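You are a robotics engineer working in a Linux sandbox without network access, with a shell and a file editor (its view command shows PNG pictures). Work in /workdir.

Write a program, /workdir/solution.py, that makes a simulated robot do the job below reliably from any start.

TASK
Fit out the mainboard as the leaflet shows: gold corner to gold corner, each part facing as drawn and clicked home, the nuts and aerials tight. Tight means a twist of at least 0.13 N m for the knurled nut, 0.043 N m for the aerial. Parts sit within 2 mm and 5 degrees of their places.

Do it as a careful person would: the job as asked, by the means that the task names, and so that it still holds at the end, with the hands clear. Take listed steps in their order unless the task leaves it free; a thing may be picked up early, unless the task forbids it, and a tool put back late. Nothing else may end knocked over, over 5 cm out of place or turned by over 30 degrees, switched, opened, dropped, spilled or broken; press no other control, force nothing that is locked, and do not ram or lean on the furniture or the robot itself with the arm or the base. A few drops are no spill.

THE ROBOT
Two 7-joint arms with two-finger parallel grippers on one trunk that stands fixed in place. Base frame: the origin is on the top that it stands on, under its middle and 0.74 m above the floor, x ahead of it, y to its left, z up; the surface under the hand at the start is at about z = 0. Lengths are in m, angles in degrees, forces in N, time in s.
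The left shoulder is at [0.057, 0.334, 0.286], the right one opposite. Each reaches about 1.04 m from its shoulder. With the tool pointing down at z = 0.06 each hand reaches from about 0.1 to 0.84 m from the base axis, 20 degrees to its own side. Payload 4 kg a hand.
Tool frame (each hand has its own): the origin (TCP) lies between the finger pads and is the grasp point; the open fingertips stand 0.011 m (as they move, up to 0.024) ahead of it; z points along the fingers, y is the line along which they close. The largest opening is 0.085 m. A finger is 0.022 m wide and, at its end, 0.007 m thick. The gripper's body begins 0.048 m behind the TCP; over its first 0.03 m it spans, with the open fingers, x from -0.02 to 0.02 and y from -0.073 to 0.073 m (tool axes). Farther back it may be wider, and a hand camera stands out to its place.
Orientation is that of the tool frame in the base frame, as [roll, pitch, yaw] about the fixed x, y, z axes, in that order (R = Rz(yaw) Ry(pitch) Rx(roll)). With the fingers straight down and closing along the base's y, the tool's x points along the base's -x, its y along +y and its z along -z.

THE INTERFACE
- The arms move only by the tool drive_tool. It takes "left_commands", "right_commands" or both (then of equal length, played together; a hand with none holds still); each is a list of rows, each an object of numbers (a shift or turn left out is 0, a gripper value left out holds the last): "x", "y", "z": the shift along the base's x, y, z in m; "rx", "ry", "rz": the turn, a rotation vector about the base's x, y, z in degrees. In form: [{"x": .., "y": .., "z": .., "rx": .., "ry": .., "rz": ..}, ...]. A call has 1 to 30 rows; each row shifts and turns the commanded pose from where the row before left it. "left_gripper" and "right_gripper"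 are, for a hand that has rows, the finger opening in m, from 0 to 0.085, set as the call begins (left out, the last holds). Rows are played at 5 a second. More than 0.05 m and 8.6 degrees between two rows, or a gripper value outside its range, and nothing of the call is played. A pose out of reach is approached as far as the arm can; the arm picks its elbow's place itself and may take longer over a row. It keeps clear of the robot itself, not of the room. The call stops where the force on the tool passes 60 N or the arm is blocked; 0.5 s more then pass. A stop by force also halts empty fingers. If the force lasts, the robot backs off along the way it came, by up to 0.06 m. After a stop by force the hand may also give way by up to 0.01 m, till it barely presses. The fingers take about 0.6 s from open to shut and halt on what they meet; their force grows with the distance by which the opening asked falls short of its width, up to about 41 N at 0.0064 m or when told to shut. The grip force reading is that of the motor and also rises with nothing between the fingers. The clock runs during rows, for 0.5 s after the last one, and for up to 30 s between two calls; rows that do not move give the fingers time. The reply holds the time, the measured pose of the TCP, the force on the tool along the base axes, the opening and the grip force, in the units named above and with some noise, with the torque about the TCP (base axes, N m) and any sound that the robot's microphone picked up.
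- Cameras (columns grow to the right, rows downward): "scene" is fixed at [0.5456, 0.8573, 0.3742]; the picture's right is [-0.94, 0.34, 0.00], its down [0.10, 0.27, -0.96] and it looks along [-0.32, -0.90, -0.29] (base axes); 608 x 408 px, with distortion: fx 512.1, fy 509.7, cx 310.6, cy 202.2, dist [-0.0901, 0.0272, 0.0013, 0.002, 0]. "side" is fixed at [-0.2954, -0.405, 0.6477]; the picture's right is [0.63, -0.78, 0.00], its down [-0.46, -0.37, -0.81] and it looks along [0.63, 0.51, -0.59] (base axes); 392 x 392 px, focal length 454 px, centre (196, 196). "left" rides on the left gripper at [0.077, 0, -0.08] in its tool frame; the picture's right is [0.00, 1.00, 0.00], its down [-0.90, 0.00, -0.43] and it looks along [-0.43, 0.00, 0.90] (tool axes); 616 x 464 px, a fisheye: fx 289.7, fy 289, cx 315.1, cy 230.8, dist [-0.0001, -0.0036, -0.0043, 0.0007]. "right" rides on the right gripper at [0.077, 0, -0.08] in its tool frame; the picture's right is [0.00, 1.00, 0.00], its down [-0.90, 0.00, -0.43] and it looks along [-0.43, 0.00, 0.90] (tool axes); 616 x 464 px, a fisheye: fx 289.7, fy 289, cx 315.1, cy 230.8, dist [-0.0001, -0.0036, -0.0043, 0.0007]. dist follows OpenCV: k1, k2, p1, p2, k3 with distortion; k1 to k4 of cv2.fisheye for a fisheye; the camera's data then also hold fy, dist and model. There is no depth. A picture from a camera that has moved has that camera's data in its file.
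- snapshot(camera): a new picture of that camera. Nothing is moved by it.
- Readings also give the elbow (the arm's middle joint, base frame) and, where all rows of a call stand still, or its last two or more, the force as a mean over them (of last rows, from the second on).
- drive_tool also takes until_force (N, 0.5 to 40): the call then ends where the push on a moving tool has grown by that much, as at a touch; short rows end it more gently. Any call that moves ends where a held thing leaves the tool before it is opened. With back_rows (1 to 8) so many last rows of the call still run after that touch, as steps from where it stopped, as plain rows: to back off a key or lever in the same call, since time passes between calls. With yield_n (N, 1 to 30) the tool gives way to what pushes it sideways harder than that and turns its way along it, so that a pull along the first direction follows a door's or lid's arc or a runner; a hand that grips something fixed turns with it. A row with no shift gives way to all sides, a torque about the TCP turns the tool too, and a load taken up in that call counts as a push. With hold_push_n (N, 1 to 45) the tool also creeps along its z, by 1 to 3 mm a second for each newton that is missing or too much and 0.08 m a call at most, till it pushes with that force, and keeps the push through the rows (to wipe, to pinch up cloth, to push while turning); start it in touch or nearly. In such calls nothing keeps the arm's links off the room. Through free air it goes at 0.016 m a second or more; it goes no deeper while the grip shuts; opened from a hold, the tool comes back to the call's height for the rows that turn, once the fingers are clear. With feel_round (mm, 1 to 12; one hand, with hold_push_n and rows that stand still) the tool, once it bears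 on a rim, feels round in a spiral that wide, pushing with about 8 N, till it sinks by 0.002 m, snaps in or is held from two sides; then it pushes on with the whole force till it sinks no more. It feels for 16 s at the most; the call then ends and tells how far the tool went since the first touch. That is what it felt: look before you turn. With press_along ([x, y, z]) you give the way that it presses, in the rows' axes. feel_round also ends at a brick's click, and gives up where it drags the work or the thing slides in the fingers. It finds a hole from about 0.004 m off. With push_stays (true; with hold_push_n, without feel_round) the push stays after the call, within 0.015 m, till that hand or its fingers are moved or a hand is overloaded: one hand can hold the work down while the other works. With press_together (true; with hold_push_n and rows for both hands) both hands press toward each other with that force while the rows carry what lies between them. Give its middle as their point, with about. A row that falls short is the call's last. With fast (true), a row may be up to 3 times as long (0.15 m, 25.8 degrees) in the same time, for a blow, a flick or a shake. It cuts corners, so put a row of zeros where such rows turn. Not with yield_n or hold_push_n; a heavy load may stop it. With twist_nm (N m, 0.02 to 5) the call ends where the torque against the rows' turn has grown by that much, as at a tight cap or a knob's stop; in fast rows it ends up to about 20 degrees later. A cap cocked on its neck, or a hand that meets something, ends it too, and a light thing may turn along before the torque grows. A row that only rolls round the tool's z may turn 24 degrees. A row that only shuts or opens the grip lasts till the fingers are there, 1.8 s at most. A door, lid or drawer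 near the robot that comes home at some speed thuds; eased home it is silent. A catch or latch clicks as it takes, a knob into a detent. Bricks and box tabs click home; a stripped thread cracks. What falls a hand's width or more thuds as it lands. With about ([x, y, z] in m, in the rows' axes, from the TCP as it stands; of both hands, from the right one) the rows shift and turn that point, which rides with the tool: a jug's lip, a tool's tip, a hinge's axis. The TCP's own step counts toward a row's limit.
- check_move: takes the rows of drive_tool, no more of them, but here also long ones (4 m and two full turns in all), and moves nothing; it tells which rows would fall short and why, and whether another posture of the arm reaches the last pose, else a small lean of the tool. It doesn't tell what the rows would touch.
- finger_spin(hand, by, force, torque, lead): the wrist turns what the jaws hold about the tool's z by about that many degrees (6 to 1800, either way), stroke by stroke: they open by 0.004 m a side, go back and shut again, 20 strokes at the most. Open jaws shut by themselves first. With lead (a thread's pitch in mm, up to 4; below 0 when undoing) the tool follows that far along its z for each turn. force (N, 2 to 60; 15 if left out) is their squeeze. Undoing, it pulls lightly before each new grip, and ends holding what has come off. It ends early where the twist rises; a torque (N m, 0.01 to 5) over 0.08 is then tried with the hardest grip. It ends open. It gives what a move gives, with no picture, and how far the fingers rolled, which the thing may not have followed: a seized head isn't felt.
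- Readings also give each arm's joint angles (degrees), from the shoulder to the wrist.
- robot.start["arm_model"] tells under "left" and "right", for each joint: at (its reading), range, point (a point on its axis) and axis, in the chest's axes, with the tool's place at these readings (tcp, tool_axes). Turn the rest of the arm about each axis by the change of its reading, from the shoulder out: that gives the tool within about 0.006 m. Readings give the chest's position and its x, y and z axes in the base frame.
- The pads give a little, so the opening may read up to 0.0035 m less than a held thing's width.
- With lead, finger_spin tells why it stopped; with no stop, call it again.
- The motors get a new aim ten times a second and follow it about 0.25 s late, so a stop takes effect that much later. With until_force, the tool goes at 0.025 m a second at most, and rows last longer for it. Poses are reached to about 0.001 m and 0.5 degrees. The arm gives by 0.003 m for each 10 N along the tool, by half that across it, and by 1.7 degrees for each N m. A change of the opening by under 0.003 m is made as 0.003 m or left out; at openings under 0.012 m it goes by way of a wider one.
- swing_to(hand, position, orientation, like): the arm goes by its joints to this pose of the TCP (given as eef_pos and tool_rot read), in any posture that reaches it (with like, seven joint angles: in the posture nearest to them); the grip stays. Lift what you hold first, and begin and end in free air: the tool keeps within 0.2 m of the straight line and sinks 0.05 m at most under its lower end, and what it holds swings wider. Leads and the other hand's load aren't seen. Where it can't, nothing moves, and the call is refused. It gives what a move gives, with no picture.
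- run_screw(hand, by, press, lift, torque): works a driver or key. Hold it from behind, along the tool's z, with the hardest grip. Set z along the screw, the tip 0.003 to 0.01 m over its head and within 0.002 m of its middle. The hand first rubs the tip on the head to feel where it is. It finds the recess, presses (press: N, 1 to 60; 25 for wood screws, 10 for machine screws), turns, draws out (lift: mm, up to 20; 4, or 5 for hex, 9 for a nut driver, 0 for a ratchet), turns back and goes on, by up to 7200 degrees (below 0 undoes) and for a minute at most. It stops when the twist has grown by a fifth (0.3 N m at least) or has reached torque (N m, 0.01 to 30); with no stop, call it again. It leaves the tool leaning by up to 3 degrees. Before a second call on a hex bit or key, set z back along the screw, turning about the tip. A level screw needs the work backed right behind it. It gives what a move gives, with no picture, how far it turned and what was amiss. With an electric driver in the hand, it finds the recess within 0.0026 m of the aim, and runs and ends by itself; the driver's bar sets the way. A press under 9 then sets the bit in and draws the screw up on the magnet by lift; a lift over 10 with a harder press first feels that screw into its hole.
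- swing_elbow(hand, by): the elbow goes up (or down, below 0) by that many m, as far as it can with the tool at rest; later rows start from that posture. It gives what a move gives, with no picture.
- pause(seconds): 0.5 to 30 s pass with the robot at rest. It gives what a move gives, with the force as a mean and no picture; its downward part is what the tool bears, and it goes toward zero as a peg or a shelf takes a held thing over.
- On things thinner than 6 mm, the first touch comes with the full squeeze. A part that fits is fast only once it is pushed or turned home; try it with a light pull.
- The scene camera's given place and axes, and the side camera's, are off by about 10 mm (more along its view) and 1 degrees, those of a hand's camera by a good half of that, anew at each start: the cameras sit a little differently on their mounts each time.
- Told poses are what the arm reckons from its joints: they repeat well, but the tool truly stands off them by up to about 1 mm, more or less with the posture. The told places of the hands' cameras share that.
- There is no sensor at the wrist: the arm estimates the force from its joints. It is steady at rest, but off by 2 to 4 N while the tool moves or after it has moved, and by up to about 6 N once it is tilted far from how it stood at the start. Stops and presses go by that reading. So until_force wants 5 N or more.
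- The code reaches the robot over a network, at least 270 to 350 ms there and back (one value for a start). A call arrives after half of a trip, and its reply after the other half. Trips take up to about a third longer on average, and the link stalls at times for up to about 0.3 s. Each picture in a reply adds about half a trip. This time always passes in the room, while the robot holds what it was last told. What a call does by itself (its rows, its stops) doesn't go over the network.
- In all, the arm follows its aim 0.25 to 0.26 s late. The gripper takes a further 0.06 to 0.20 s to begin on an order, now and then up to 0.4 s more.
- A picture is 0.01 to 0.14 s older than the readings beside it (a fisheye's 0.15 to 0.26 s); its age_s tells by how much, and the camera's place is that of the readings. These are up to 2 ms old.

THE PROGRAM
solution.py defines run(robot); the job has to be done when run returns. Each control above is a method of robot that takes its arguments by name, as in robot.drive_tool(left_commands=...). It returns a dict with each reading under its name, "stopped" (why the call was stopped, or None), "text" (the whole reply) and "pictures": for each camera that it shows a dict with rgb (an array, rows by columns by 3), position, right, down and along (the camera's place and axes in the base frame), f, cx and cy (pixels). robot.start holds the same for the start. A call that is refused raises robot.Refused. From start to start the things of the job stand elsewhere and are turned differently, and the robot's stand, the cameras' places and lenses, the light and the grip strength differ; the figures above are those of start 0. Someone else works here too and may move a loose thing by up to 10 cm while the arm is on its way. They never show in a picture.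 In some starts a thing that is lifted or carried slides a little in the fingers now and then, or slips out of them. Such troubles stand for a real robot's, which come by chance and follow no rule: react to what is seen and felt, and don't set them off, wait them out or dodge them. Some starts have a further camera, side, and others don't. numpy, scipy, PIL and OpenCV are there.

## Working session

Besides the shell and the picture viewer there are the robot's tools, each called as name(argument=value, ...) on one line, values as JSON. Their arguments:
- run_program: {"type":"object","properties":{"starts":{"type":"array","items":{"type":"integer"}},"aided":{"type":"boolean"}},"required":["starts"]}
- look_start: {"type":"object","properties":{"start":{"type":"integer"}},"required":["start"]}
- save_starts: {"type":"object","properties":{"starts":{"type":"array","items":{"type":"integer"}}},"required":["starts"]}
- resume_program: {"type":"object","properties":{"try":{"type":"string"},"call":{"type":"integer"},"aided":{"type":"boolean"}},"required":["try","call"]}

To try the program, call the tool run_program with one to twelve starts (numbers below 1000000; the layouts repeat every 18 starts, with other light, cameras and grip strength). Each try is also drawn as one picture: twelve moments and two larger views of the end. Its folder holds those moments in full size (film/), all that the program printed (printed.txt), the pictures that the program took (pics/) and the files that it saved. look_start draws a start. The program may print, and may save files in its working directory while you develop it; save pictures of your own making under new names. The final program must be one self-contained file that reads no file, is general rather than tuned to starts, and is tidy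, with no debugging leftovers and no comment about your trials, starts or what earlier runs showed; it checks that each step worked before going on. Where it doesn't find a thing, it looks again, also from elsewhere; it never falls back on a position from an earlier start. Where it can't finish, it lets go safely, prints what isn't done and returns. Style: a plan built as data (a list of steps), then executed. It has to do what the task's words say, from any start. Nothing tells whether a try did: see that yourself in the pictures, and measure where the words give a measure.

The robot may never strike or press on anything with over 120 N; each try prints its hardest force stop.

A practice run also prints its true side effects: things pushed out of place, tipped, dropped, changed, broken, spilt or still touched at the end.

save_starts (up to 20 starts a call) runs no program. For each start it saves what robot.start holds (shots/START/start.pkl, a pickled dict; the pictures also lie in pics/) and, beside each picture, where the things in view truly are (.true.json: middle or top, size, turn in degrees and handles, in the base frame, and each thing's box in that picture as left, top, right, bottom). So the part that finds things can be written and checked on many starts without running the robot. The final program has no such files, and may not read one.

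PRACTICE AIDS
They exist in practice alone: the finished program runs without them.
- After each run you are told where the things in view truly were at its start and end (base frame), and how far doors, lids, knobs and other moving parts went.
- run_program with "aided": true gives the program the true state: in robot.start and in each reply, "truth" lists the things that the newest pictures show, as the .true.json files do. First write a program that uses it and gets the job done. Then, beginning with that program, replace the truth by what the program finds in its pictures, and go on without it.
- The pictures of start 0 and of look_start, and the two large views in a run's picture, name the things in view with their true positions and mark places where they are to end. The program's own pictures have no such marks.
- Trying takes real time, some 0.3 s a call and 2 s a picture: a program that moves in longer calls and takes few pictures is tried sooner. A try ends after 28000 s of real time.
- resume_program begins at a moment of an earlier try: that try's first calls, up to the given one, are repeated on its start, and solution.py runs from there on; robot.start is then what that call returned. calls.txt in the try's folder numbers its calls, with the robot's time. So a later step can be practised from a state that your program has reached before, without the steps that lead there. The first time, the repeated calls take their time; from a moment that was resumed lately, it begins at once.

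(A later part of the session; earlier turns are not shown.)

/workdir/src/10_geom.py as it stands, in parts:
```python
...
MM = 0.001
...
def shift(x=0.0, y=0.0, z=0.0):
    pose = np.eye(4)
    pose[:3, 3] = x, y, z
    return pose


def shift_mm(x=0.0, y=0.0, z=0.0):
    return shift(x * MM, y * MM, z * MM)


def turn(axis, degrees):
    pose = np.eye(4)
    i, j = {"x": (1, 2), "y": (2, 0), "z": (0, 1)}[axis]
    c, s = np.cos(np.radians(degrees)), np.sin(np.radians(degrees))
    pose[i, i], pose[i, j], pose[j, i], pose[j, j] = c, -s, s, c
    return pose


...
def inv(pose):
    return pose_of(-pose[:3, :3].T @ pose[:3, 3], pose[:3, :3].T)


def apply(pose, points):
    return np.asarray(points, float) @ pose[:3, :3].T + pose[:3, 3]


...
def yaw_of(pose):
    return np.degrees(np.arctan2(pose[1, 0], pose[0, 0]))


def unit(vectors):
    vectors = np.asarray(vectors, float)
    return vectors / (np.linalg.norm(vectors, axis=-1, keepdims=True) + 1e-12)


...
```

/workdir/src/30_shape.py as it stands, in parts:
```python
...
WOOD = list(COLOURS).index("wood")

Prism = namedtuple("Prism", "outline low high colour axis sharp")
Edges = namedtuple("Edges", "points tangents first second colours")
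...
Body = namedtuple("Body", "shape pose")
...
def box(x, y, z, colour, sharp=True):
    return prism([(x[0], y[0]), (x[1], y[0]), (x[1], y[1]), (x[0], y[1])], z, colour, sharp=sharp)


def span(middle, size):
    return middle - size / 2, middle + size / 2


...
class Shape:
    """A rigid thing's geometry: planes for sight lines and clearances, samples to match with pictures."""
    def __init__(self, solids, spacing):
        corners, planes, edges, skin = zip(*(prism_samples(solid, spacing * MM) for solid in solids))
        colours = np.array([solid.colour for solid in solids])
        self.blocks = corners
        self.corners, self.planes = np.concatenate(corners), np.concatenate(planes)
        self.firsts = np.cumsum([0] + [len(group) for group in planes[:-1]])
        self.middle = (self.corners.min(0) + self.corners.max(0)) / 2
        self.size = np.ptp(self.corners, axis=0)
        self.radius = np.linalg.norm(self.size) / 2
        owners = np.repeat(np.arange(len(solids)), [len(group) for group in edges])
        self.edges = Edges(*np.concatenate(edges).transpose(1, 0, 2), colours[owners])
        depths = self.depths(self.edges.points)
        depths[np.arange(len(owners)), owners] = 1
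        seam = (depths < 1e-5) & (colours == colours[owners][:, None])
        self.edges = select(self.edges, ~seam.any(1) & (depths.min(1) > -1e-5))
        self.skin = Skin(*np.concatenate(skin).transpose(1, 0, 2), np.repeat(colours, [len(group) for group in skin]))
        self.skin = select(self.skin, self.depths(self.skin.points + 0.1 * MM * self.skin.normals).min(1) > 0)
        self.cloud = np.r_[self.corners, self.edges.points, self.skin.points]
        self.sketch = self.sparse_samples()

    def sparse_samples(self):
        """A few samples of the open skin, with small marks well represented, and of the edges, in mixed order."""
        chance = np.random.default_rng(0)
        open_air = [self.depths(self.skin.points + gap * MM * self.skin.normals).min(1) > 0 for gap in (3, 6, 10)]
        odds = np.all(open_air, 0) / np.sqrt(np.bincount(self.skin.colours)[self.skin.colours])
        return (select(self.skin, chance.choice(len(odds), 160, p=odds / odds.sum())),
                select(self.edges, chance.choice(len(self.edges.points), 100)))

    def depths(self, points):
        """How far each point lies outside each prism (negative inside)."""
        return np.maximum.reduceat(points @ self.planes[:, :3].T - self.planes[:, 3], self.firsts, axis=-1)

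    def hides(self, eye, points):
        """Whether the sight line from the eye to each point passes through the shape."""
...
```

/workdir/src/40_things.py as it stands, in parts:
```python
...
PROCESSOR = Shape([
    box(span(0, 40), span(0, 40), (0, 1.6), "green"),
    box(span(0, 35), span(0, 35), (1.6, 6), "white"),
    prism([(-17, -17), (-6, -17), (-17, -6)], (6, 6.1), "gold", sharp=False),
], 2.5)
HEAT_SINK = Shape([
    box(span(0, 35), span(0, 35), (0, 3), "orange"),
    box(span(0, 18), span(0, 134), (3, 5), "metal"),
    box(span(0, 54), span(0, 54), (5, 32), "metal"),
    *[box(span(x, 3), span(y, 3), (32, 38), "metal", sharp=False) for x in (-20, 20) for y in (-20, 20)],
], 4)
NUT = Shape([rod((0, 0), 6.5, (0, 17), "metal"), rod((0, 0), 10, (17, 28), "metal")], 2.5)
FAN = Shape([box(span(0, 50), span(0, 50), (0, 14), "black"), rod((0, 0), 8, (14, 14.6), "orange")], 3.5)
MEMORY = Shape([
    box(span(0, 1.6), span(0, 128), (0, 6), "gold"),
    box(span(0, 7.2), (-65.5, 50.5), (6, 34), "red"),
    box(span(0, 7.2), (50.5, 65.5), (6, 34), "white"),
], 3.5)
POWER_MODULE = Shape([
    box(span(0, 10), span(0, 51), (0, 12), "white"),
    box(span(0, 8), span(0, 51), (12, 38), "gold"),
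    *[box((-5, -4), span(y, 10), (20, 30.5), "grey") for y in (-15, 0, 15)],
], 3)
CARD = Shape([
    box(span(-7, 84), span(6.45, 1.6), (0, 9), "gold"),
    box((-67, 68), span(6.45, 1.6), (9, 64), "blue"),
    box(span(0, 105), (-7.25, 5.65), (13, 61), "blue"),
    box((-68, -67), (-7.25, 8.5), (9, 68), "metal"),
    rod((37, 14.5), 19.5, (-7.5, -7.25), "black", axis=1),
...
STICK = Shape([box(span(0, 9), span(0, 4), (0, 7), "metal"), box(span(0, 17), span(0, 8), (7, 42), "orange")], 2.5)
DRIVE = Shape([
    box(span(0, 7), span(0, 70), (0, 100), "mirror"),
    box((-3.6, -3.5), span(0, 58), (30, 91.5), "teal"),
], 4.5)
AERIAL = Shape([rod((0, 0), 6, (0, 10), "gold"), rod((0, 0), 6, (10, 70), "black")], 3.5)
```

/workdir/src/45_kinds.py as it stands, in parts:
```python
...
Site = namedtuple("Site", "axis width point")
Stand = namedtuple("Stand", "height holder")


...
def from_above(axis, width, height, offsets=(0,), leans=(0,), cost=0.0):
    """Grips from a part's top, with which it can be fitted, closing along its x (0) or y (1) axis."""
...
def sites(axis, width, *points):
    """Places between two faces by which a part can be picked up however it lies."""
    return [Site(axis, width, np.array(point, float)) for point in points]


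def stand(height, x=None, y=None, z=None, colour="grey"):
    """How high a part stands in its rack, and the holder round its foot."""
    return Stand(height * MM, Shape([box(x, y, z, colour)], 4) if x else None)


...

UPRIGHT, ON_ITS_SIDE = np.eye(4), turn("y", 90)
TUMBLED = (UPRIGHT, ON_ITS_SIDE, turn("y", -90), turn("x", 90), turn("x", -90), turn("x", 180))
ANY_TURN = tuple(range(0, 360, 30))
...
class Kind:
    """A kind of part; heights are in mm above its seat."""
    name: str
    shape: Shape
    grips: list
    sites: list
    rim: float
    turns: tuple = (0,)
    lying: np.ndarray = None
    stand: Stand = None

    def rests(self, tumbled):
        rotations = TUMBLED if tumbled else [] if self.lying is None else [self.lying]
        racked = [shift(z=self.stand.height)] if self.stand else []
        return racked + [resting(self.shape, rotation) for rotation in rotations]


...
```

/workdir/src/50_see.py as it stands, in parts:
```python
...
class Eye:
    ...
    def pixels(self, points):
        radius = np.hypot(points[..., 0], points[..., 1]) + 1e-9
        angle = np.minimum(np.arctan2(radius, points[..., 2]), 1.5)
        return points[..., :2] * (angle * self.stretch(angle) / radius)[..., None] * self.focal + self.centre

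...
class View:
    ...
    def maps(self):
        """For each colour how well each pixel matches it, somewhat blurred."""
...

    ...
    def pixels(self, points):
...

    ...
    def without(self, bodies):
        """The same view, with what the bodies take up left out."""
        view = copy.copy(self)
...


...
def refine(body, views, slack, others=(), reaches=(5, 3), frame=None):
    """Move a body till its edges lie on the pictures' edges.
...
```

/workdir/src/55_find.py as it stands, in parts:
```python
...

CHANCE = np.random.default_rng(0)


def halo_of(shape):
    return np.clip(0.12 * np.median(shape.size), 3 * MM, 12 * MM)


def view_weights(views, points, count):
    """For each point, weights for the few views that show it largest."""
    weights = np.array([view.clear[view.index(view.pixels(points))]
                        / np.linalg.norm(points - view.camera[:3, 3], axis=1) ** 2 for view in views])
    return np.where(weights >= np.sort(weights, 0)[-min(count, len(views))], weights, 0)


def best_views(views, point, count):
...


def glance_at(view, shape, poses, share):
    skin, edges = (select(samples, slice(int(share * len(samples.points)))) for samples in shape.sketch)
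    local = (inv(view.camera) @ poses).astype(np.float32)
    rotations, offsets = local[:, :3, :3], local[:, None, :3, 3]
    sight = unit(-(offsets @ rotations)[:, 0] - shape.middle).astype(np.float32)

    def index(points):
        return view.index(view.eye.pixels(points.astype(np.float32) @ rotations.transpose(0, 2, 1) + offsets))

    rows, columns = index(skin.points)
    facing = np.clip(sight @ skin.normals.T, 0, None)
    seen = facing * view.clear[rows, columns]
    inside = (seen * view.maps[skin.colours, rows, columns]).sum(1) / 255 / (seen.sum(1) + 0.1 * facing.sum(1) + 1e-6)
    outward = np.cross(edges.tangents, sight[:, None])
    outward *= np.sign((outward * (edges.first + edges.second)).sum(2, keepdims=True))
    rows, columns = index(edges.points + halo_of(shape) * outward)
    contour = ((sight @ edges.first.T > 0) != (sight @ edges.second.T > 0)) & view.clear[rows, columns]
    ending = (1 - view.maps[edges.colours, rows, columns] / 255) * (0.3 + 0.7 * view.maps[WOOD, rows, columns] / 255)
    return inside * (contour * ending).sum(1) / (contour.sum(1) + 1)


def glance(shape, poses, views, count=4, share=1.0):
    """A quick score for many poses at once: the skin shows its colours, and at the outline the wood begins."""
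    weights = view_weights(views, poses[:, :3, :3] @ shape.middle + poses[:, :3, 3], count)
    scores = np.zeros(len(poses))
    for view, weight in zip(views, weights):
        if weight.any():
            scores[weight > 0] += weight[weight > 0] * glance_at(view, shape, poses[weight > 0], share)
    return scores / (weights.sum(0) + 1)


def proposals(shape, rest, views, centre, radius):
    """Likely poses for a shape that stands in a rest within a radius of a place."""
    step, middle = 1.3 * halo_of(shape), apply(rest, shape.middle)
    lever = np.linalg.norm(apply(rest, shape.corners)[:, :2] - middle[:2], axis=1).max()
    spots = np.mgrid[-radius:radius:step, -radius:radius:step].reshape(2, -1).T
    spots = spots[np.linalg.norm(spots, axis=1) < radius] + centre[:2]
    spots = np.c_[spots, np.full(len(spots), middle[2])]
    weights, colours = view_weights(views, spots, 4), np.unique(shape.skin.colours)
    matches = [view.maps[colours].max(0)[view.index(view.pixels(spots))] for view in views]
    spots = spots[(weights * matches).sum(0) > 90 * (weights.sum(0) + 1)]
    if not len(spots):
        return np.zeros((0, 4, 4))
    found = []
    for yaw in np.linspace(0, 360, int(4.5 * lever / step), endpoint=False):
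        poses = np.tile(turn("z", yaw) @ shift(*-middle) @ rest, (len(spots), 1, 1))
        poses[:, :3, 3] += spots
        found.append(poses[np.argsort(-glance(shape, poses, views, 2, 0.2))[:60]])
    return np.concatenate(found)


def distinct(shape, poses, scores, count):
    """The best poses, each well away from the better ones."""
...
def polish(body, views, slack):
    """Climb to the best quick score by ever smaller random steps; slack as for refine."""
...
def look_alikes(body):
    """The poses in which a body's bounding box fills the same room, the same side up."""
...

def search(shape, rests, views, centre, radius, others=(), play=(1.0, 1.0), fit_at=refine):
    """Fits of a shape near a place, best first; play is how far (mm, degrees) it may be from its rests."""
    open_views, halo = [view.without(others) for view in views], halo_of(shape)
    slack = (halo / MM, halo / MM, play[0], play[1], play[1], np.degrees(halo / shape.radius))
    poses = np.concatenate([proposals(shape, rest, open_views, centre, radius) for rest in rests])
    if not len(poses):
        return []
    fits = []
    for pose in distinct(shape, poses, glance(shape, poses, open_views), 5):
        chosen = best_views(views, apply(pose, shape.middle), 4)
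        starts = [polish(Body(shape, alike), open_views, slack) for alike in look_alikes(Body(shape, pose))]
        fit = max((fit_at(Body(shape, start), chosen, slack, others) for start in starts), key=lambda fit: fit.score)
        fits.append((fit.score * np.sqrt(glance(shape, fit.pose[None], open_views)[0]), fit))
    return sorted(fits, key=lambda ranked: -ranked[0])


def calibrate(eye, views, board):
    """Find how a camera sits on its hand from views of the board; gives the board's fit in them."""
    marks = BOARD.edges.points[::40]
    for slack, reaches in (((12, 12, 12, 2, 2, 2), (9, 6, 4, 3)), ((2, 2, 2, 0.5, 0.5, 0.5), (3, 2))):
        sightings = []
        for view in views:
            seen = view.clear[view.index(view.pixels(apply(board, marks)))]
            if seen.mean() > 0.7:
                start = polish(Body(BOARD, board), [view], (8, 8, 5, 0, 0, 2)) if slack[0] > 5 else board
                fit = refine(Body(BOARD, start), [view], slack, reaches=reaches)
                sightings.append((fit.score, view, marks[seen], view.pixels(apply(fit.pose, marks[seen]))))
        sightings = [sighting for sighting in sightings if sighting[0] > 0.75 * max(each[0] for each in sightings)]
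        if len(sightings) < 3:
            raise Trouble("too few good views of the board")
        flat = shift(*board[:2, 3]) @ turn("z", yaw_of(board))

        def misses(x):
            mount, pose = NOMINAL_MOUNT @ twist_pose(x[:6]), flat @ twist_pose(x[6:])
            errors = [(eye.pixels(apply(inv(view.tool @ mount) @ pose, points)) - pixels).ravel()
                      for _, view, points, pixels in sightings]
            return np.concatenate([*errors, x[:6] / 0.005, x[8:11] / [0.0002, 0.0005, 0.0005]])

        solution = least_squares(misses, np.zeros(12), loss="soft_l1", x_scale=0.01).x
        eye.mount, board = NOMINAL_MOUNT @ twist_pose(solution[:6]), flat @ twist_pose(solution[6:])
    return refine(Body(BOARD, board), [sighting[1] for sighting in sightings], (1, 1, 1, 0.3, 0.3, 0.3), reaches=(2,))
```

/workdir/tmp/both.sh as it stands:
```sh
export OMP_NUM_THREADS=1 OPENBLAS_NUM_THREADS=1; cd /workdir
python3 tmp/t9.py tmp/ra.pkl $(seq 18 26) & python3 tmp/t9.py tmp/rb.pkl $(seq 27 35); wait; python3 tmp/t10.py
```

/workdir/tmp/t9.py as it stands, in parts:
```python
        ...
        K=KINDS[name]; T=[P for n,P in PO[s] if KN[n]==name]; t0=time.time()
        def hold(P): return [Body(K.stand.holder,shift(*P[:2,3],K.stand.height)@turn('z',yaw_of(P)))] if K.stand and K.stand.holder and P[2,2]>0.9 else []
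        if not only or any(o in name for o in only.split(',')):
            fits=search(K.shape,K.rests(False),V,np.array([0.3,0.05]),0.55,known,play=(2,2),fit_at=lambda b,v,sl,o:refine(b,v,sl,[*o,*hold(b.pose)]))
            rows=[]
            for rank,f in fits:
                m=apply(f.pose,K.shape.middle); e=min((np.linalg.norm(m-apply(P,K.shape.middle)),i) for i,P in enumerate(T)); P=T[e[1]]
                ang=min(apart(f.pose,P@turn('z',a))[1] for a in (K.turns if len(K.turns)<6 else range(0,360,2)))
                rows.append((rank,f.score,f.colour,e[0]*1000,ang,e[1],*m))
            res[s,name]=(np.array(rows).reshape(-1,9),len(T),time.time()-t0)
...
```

View /workdir/tmp/m.png

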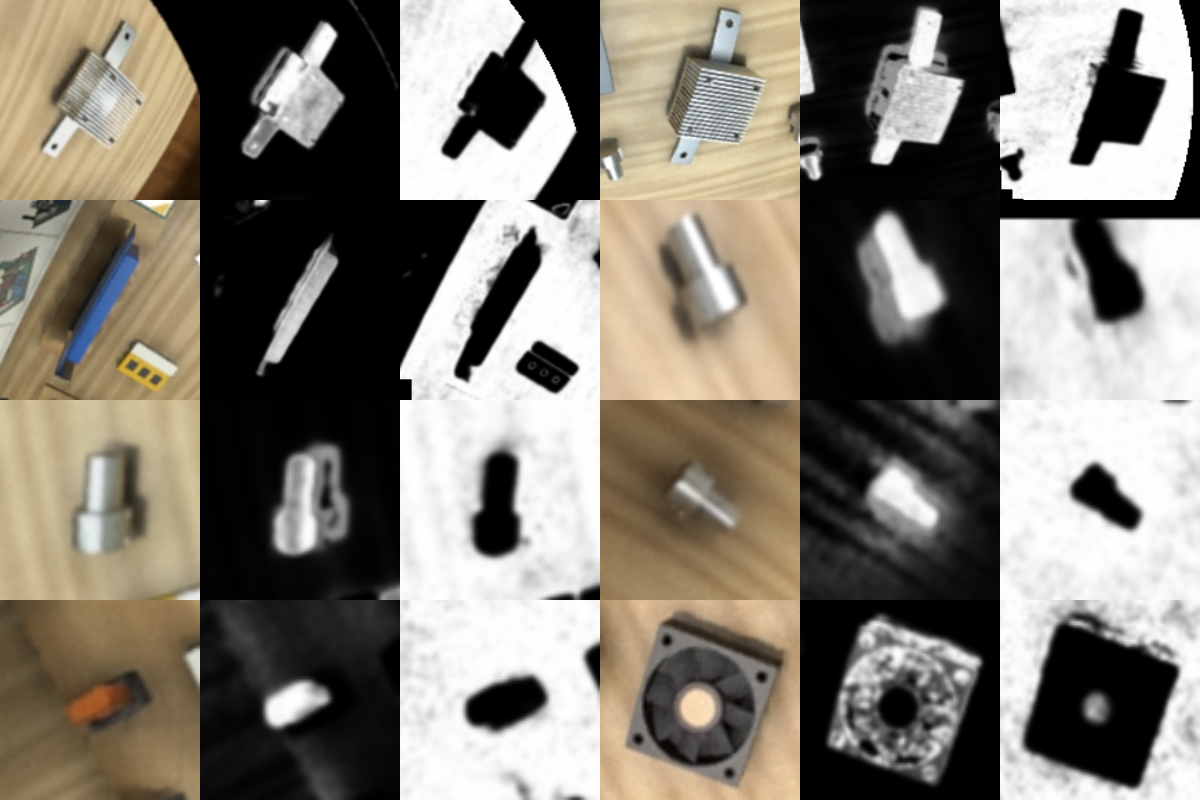

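```bash
cd /workdir; python3 - <<'E'
s=open('src/30_shape.py').read()
i=s.index('        self.sketch = self.sparse_samples()'); j=s.index('    def depths(')
s=s[:i]+'''        self.halo = np.clip(0.12 * np.median(self.size), 3 * MM, 12 * MM)

    @cached_property
    def sketches(self):
        """For each of the directions: some skin points in sight, then some points just outside the outline."""
        skin, edges, points, colours = self.skin, self.edges, [], []
        for sight in DIRECTIONS:
            eye = self.middle + 0.4 * sight
            inside = np.flatnonzero(skin.normals @ sight > 0.05)
            inside = inside[~self.hides(eye, skin.points[inside] + 0.2 * MM * sight)]
            areas = skin.normals[inside] @ sight
            odds = np.cumsum(areas / np.sqrt(np.bincount(skin.colours[inside], areas)[skin.colours[inside]]))
            inside = inside[np.searchsorted(odds, SPREAD * odds[-1])]
            outward = unit(np.cross(edges.tangents, sight))
            outward *= np.sign((outward * (edges.first + edges.second)).sum(1, keepdims=True))
            around = edges.points + self.halo * outward
            outside = np.flatnonzero((edges.first @ sight > 0) != (edges.second @ sight > 0))
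            outside = outside[~self.hides(eye, 2 * around[outside] - 0.5 * self.halo * outward[outside] - eye)]
            outside = outside[(SPREAD * len(outside)).astype(int)]
            points.append([skin.points[inside], around[outside]])
            colours.append([skin.colours[inside], edges.colours[outside]])
        return np.float32(points), np.array(colours)

'''+s[j:]
s=s.replace('''        self.blocks = corners
''','''        self.solids, self.spacing, self.blocks = solids, spacing, corners
''')
s=s.replace('''Prism = namedtuple''','''SPREAD = np.arange(1, 65) * 0.618034 % 1
DIRECTIONS = np.array([(np.cos(2.39996 * k) * np.sqrt(1 - z * z), np.sin(2.39996 * k) * np.sqrt(1 - z * z), z)
                       for k, z in enumerate(np.linspace(-0.996, 0.996, 260))])

Prism = namedtuple''')
open('src/30_shape.py','w').write(s)

s=open('src/45_kinds.py').read()
s=s.replace('''Stand = namedtuple("Stand", "height holder")
''','''Rest = namedtuple("Rest", "shape pose holder")
''')
i=s.index('def stand('); j=s.index('UPRIGHT, ON')
s=s[:i]+'''def lying(shape, rotation, floor=0.0):
    return Rest(shape, shift(z=floor - apply(rotation, shape.corners)[:, 2].min()) @ rotation, None)


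def racked(shape, height, holder):
    """A part that stands upright at a height (mm) with a holder round its foot."""
    return Rest(Shape([*shape.solids, holder], shape.spacing), shift_mm(z=height), Shape([holder], 4))


'''+s[j:]
i=s.index('    turns: tuple = (0,)')
s=s[:i]+'''    rests: list
    turns: tuple = (0,)


KINDS = {kind.name: kind for kind in (
    Kind("processor", PROCESSOR, from_above(1, 35, 1.6), sites(0, 40, (0, 0, 1)), rim=2.5,
         rests=[racked(PROCESSOR, 18, box(span(0, 36), span(0, 36), (-12, 0), "black"))]),
    Kind("heat sink", HEAT_SINK, from_above(0, 54, 13) + from_above(1, 54, 13),
         sites(0, 54, (0, 0, 16)) + sites(1, 54, (0, 0, 19)), rim=11, rests=[lying(HEAT_SINK, UPRIGHT)], turns=(0, 180)),
    Kind("knurled nut", NUT, from_above(1, 20, 17.5), sites(1, 13, (0, 0, 3.5)), rim=9,
         rests=[lying(NUT, ON_ITS_SIDE)], turns=ANY_TURN),
    Kind("fan", FAN, from_above(0, 50, 3), sites(1, 50, (0, 0, 7)) + sites(0, 50, (0, 0, 7)), rim=6,
         rests=[lying(FAN, UPRIGHT)], turns=(0, 90, 180, 270)),
    Kind("memory module", MEMORY, from_above(0, 7.2, 16, (0, -8, 8, -16, 16), (0, -15, 15, -28, 28, -38, 38)),
         sites(0, 7.2, (0, -35, 22), (0, 35, 22)) + sites(2, 34, (0, -33, 17), (0, 33, 17)), rim=5,
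         rests=[racked(MEMORY, 6, box(span(0, 14), span(0, 138), (0, 12), "grey"))]),
    Kind("power module", POWER_MODULE, from_above(0, 9, 19), sites(1, 51, (0, 0, 8), (0, 0, 14)), rim=10,
         rests=[lying(POWER_MODULE, ON_ITS_SIDE), racked(POWER_MODULE, 6, box(span(0, 17), span(0, 58), (0, 8), "grey"))]),
    Kind("graphics card", CARD, from_above(1, 14.5, 42) + from_above(1, 14.5, 47, cost=0.3),
         sites(1, 14.5, (-32, 0, 37), (32, 0, 37)) + sites(2, 64, (-30, 3, 32), (24, 3, 32)), rim=7,
         rests=[racked(CARD, 6, box((-55, 45), (0, 13), (0, 9.5), "wood", sharp=False))]),
    Kind("boot stick", STICK, from_above(0, 17, 25) + from_above(1, 8, 25, cost=0.3),
         sites(0, 17, (0, 0, 11)) + sites(1, 8, (0, 0, 11)), rim=6,
         rests=[racked(STICK, 6, box(span(0, 24), span(0, 15), (0, 15), "grey"))], turns=(0, 180)),
    Kind("drive", DRIVE, from_above(0, 7, 72), sites(1, 70, (0, 0, 42)) + sites(0, 7, (0, -20, 42), (0, 20, 42)), rim=16,
         rests=[racked(DRIVE, 6, box(span(0, 14), span(0, 77), (0, 17), "grey"))]),
    Kind("aerial", AERIAL, from_above(1, 12, 46), sites(1, 12, (0, 0, 26)), rim=8,
         rests=[lying(AERIAL, UPRIGHT, 6 * MM)], turns=ANY_TURN),
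)}
'''
open('src/45_kinds.py','w').write(s)

s=open('src/55_find.py').read()
i=s.index('def halo_of'); j=s.index('def view_weights')
s=s[:i]+'Sighting = namedtuple("Sighting", "rank fit rest")\n\n\n'+s[j:]
s=s.replace("CHANCE = np.random.default_rng(0)\n\n\n","CHANCE = np.random.default_rng(0)\n")
i=s.index('def glance_at'); j=s.index('def glance(')
s=s[:i]+'''def glance_at(view, shape, poses, samples):
    local = (inv(view.camera) @ poses).astype(np.float32)
    rotations, offsets = local[:, None, :3, :3], local[:, None, None, :3, 3]
    nearest = ((-(offsets @ rotations)[:, 0, 0] - shape.middle) @ DIRECTIONS.T).argmax(1)
    points, colours = (table[nearest, :, :samples] for table in shape.sketches)
    rows, columns = view.index(view.eye.pixels(points @ rotations.transpose(0, 1, 3, 2) + offsets))
    seen, matches = view.clear[rows, columns], view.maps[colours, rows, columns] / np.float32(255)
    matches[:, 1] = (1 - matches[:, 1]) * (0.3 + view.maps[WOOD, rows[:, 1], columns[:, 1]] * np.float32(0.7 / 255))
    return ((seen * matches).sum(2) / (0.85 * seen.sum(2) + 0.15 * samples)).prod(1)


'''+s[j:]
s=s.replace("count=4, share=1.0","count=4, samples=64").replace("poses[weight > 0], share)","poses[weight > 0], samples)").replace("views, 2, 0.2)","views, 2, 16)").replace("1.3 * halo_of(shape)","1.3 * shape.halo")
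i=s.index('def search('); j=s.index('def calibrate')
s=s[:i]+'''def search(rests, views, centre, radius, others=(), play=(2.0, 2.0)):
    """Sightings of a thing near a place, best first; play is how far (mm, degrees) it may be from its rests."""
    open_views, sightings = [view.without(others) for view in views], []
    for rest in rests:
        shape = rest.shape
        slack = (shape.halo / MM, shape.halo / MM, play[0], play[1], play[1], np.degrees(shape.halo / shape.radius))
        poses = proposals(shape, rest.pose, open_views, centre, radius)
        for pose in distinct(shape, poses, glance(shape, poses, open_views), 6) if len(poses) else ():
            chosen = best_views(views, apply(pose, shape.middle), 4)
            starts = [polish(Body(shape, alike), open_views, slack) for alike in look_alikes(Body(shape, pose))]
            fit = max((refine(Body(shape, start), chosen, slack, others) for start in starts), key=lambda fit: fit.score)
            sightings.append(Sighting(np.sqrt(fit.score * glance(shape, fit.pose[None], open_views)[0]), fit, rest))
    return sorted(sightings, key=lambda sighting: -sighting.rank)


'''+s[j:]
open('src/55_find.py','w').write(s)

s=open('tmp/t9.py').read()
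s=s.replace("def hold(P): return [Body(K.stand.holder,shift(*P[:2,3],K.stand.height)@turn('z',yaw_of(P)))] if K.stand and K.stand.holder and P[2,2]>0.9 else []","def hold(P): return [Body(r.holder,shift(*P[:2,3])@turn('z',yaw_of(P))@r.pose) for r in K.rests if r.holder and P[2,2]>0.9]")
s=s.replace("fits=search(K.shape,K.rests(False),V,np.array([0.3,0.05]),0.55,known,play=(2,2),fit_at=lambda b,v,sl,o:refine(b,v,sl,[*o,*hold(b.pose)]))","fits=search(K.rests,V,np.array([0.3,0.05]),0.55,known)").replace("for rank,f in fits","for rank,f,_ in fits")
s=s.replace("                rows.append","                if name=='power module': ang=np.degrees(np.arccos(np.clip(-f.pose[2,0],-1,1)))\n                rows.append")
open('tmp/t9.py','w').write(s)
E
time bash tmp/both.sh
```

```text
graphics card  true [0.   0.4  0.43] false [0.24 0.39] near-wrong [0.   0.42] err [2.29 1.89] t 2.9
      (24, [0.43], 0.39, 0.0, [0.46, 0.15, 0.04])
      (28, [0.0], 0.19, 0.0, [0.43, -0.21, 0.04])
      (31, [0.43], 0.22, 0.42, [0.46, 0.06, 0.04])
memory module  true [0.45 0.47 0.56] false [0.37 0.43] near-wrong [0.4  0.51] err [2.04 4.74] t 4.8
      (19, [0.56, 0.49], 0.38, 0.44, [0.28, 0.12, 0.02])
      (21, [0.59, 0.5], 0.37, 0.45, [0.28, 0.12, 0.02])
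      (23, [0.55, 0.47], 0.38, 0.44, [0.23, 0.17, 0.02])
      (25, [0.57, 0.47], 0.35, 0.4, [0.28, 0.22, 0.02])
      (30, [0.64, 0.45], 0.37, 0.39, [0.23, 0.07, 0.02])
      (33, [0.57, 0.56], 0.36, 0.5, [0.29, 0.22, 0.02])
drive          true [0.   0.   0.23] false [0.43 0.62] near-wrong [0. 0.] err [1.49 2.03] t 0.9
      (18, [0.0], 0.4, 0.0, [0.35, -0.02, 0.06])
      (19, [0.46], 0.42, 0.0, [0.52, -0.43, 0.05])
      (20, [0.0], 0.51, 0.0, [0.49, -0.36, 0.05])
      (21, [0.0], 0.46, 0.0, [0.54, 0.51, 0.05])
      (22, [0.51], 0.47, 0.0, [0.49, -0.4, 0.05])
      (23, [0.53], 0.62, 0.0, [0.57, -0.37, 0.05])
      (26, [0.0], 0.48, 0.0, [0.49, -0.4, 0.06])
      (27, [0.0], 0.46, 0.0, [0.49, -0.36, 0.05])
aerial         true [0.38 0.41 0.45] false [0.28 0.3 ] near-wrong [0. 0.] err [2.42 1.38] t 1.4
boot stick     true [0.41 0.41 0.45] false [0.28 0.31] near-wrong [0. 0.] err [1.46 3.54] t 2.9
processor      true [0.4  0.43 0.48] false [0.28 0.31] near-wrong [0. 0.] err [1.5  4.95] t 2.4
fan            true [0.47 0.58 0.67] false [0.42 0.44] near-wrong [0. 0.] err [1.55 2.  ] t 1.5
heat sink      true [0.53 0.58 0.6 ] false [0.41 0.47] near-wrong [0.   0.35] err [1.29 2.06] t 1.9
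power module   true [0.4  0.49 0.53] false [0.29 0.32] near-wrong [0.   0.41] err [1.44 5.12] t 4.5
knurled nut    true [0.   0.   0.47] false [0.44 0.47] near-wrong [0. 0.] err [3.13 7.49] t 3.3
      (18, [0.0, 0.47], 0.42, 0.0, [0.29, 0.48, 0.02])
      (19, [0.42, 0.48], 0.44, 0.0, [0.24, 0.31, 0.01])
      (20, [0.5, 0.42], 0.45, 0.0, [0.24, 0.45, 0.01])
      (21, [0.55, 0.52], 0.47, 0.0, [0.24, 0.31, 0.01])
      (22, [0.5, 0.46], 0.44, 0.0, [0.24, 0.36, 0.01])
      (23, [0.52, 0.46], 0.43, 0.0, [0.25, 0.37, 0.01])
      (25, [0.47, 0.47], 0.44, 0.0, [0.24, 0.45, 0.01])
      (26, [0.0, 0.51], 0.47, 0.0, [0.24, 0.36, 0.01])
real	4m6.324s
user	8m3.958s
sys	0m0.764s
```

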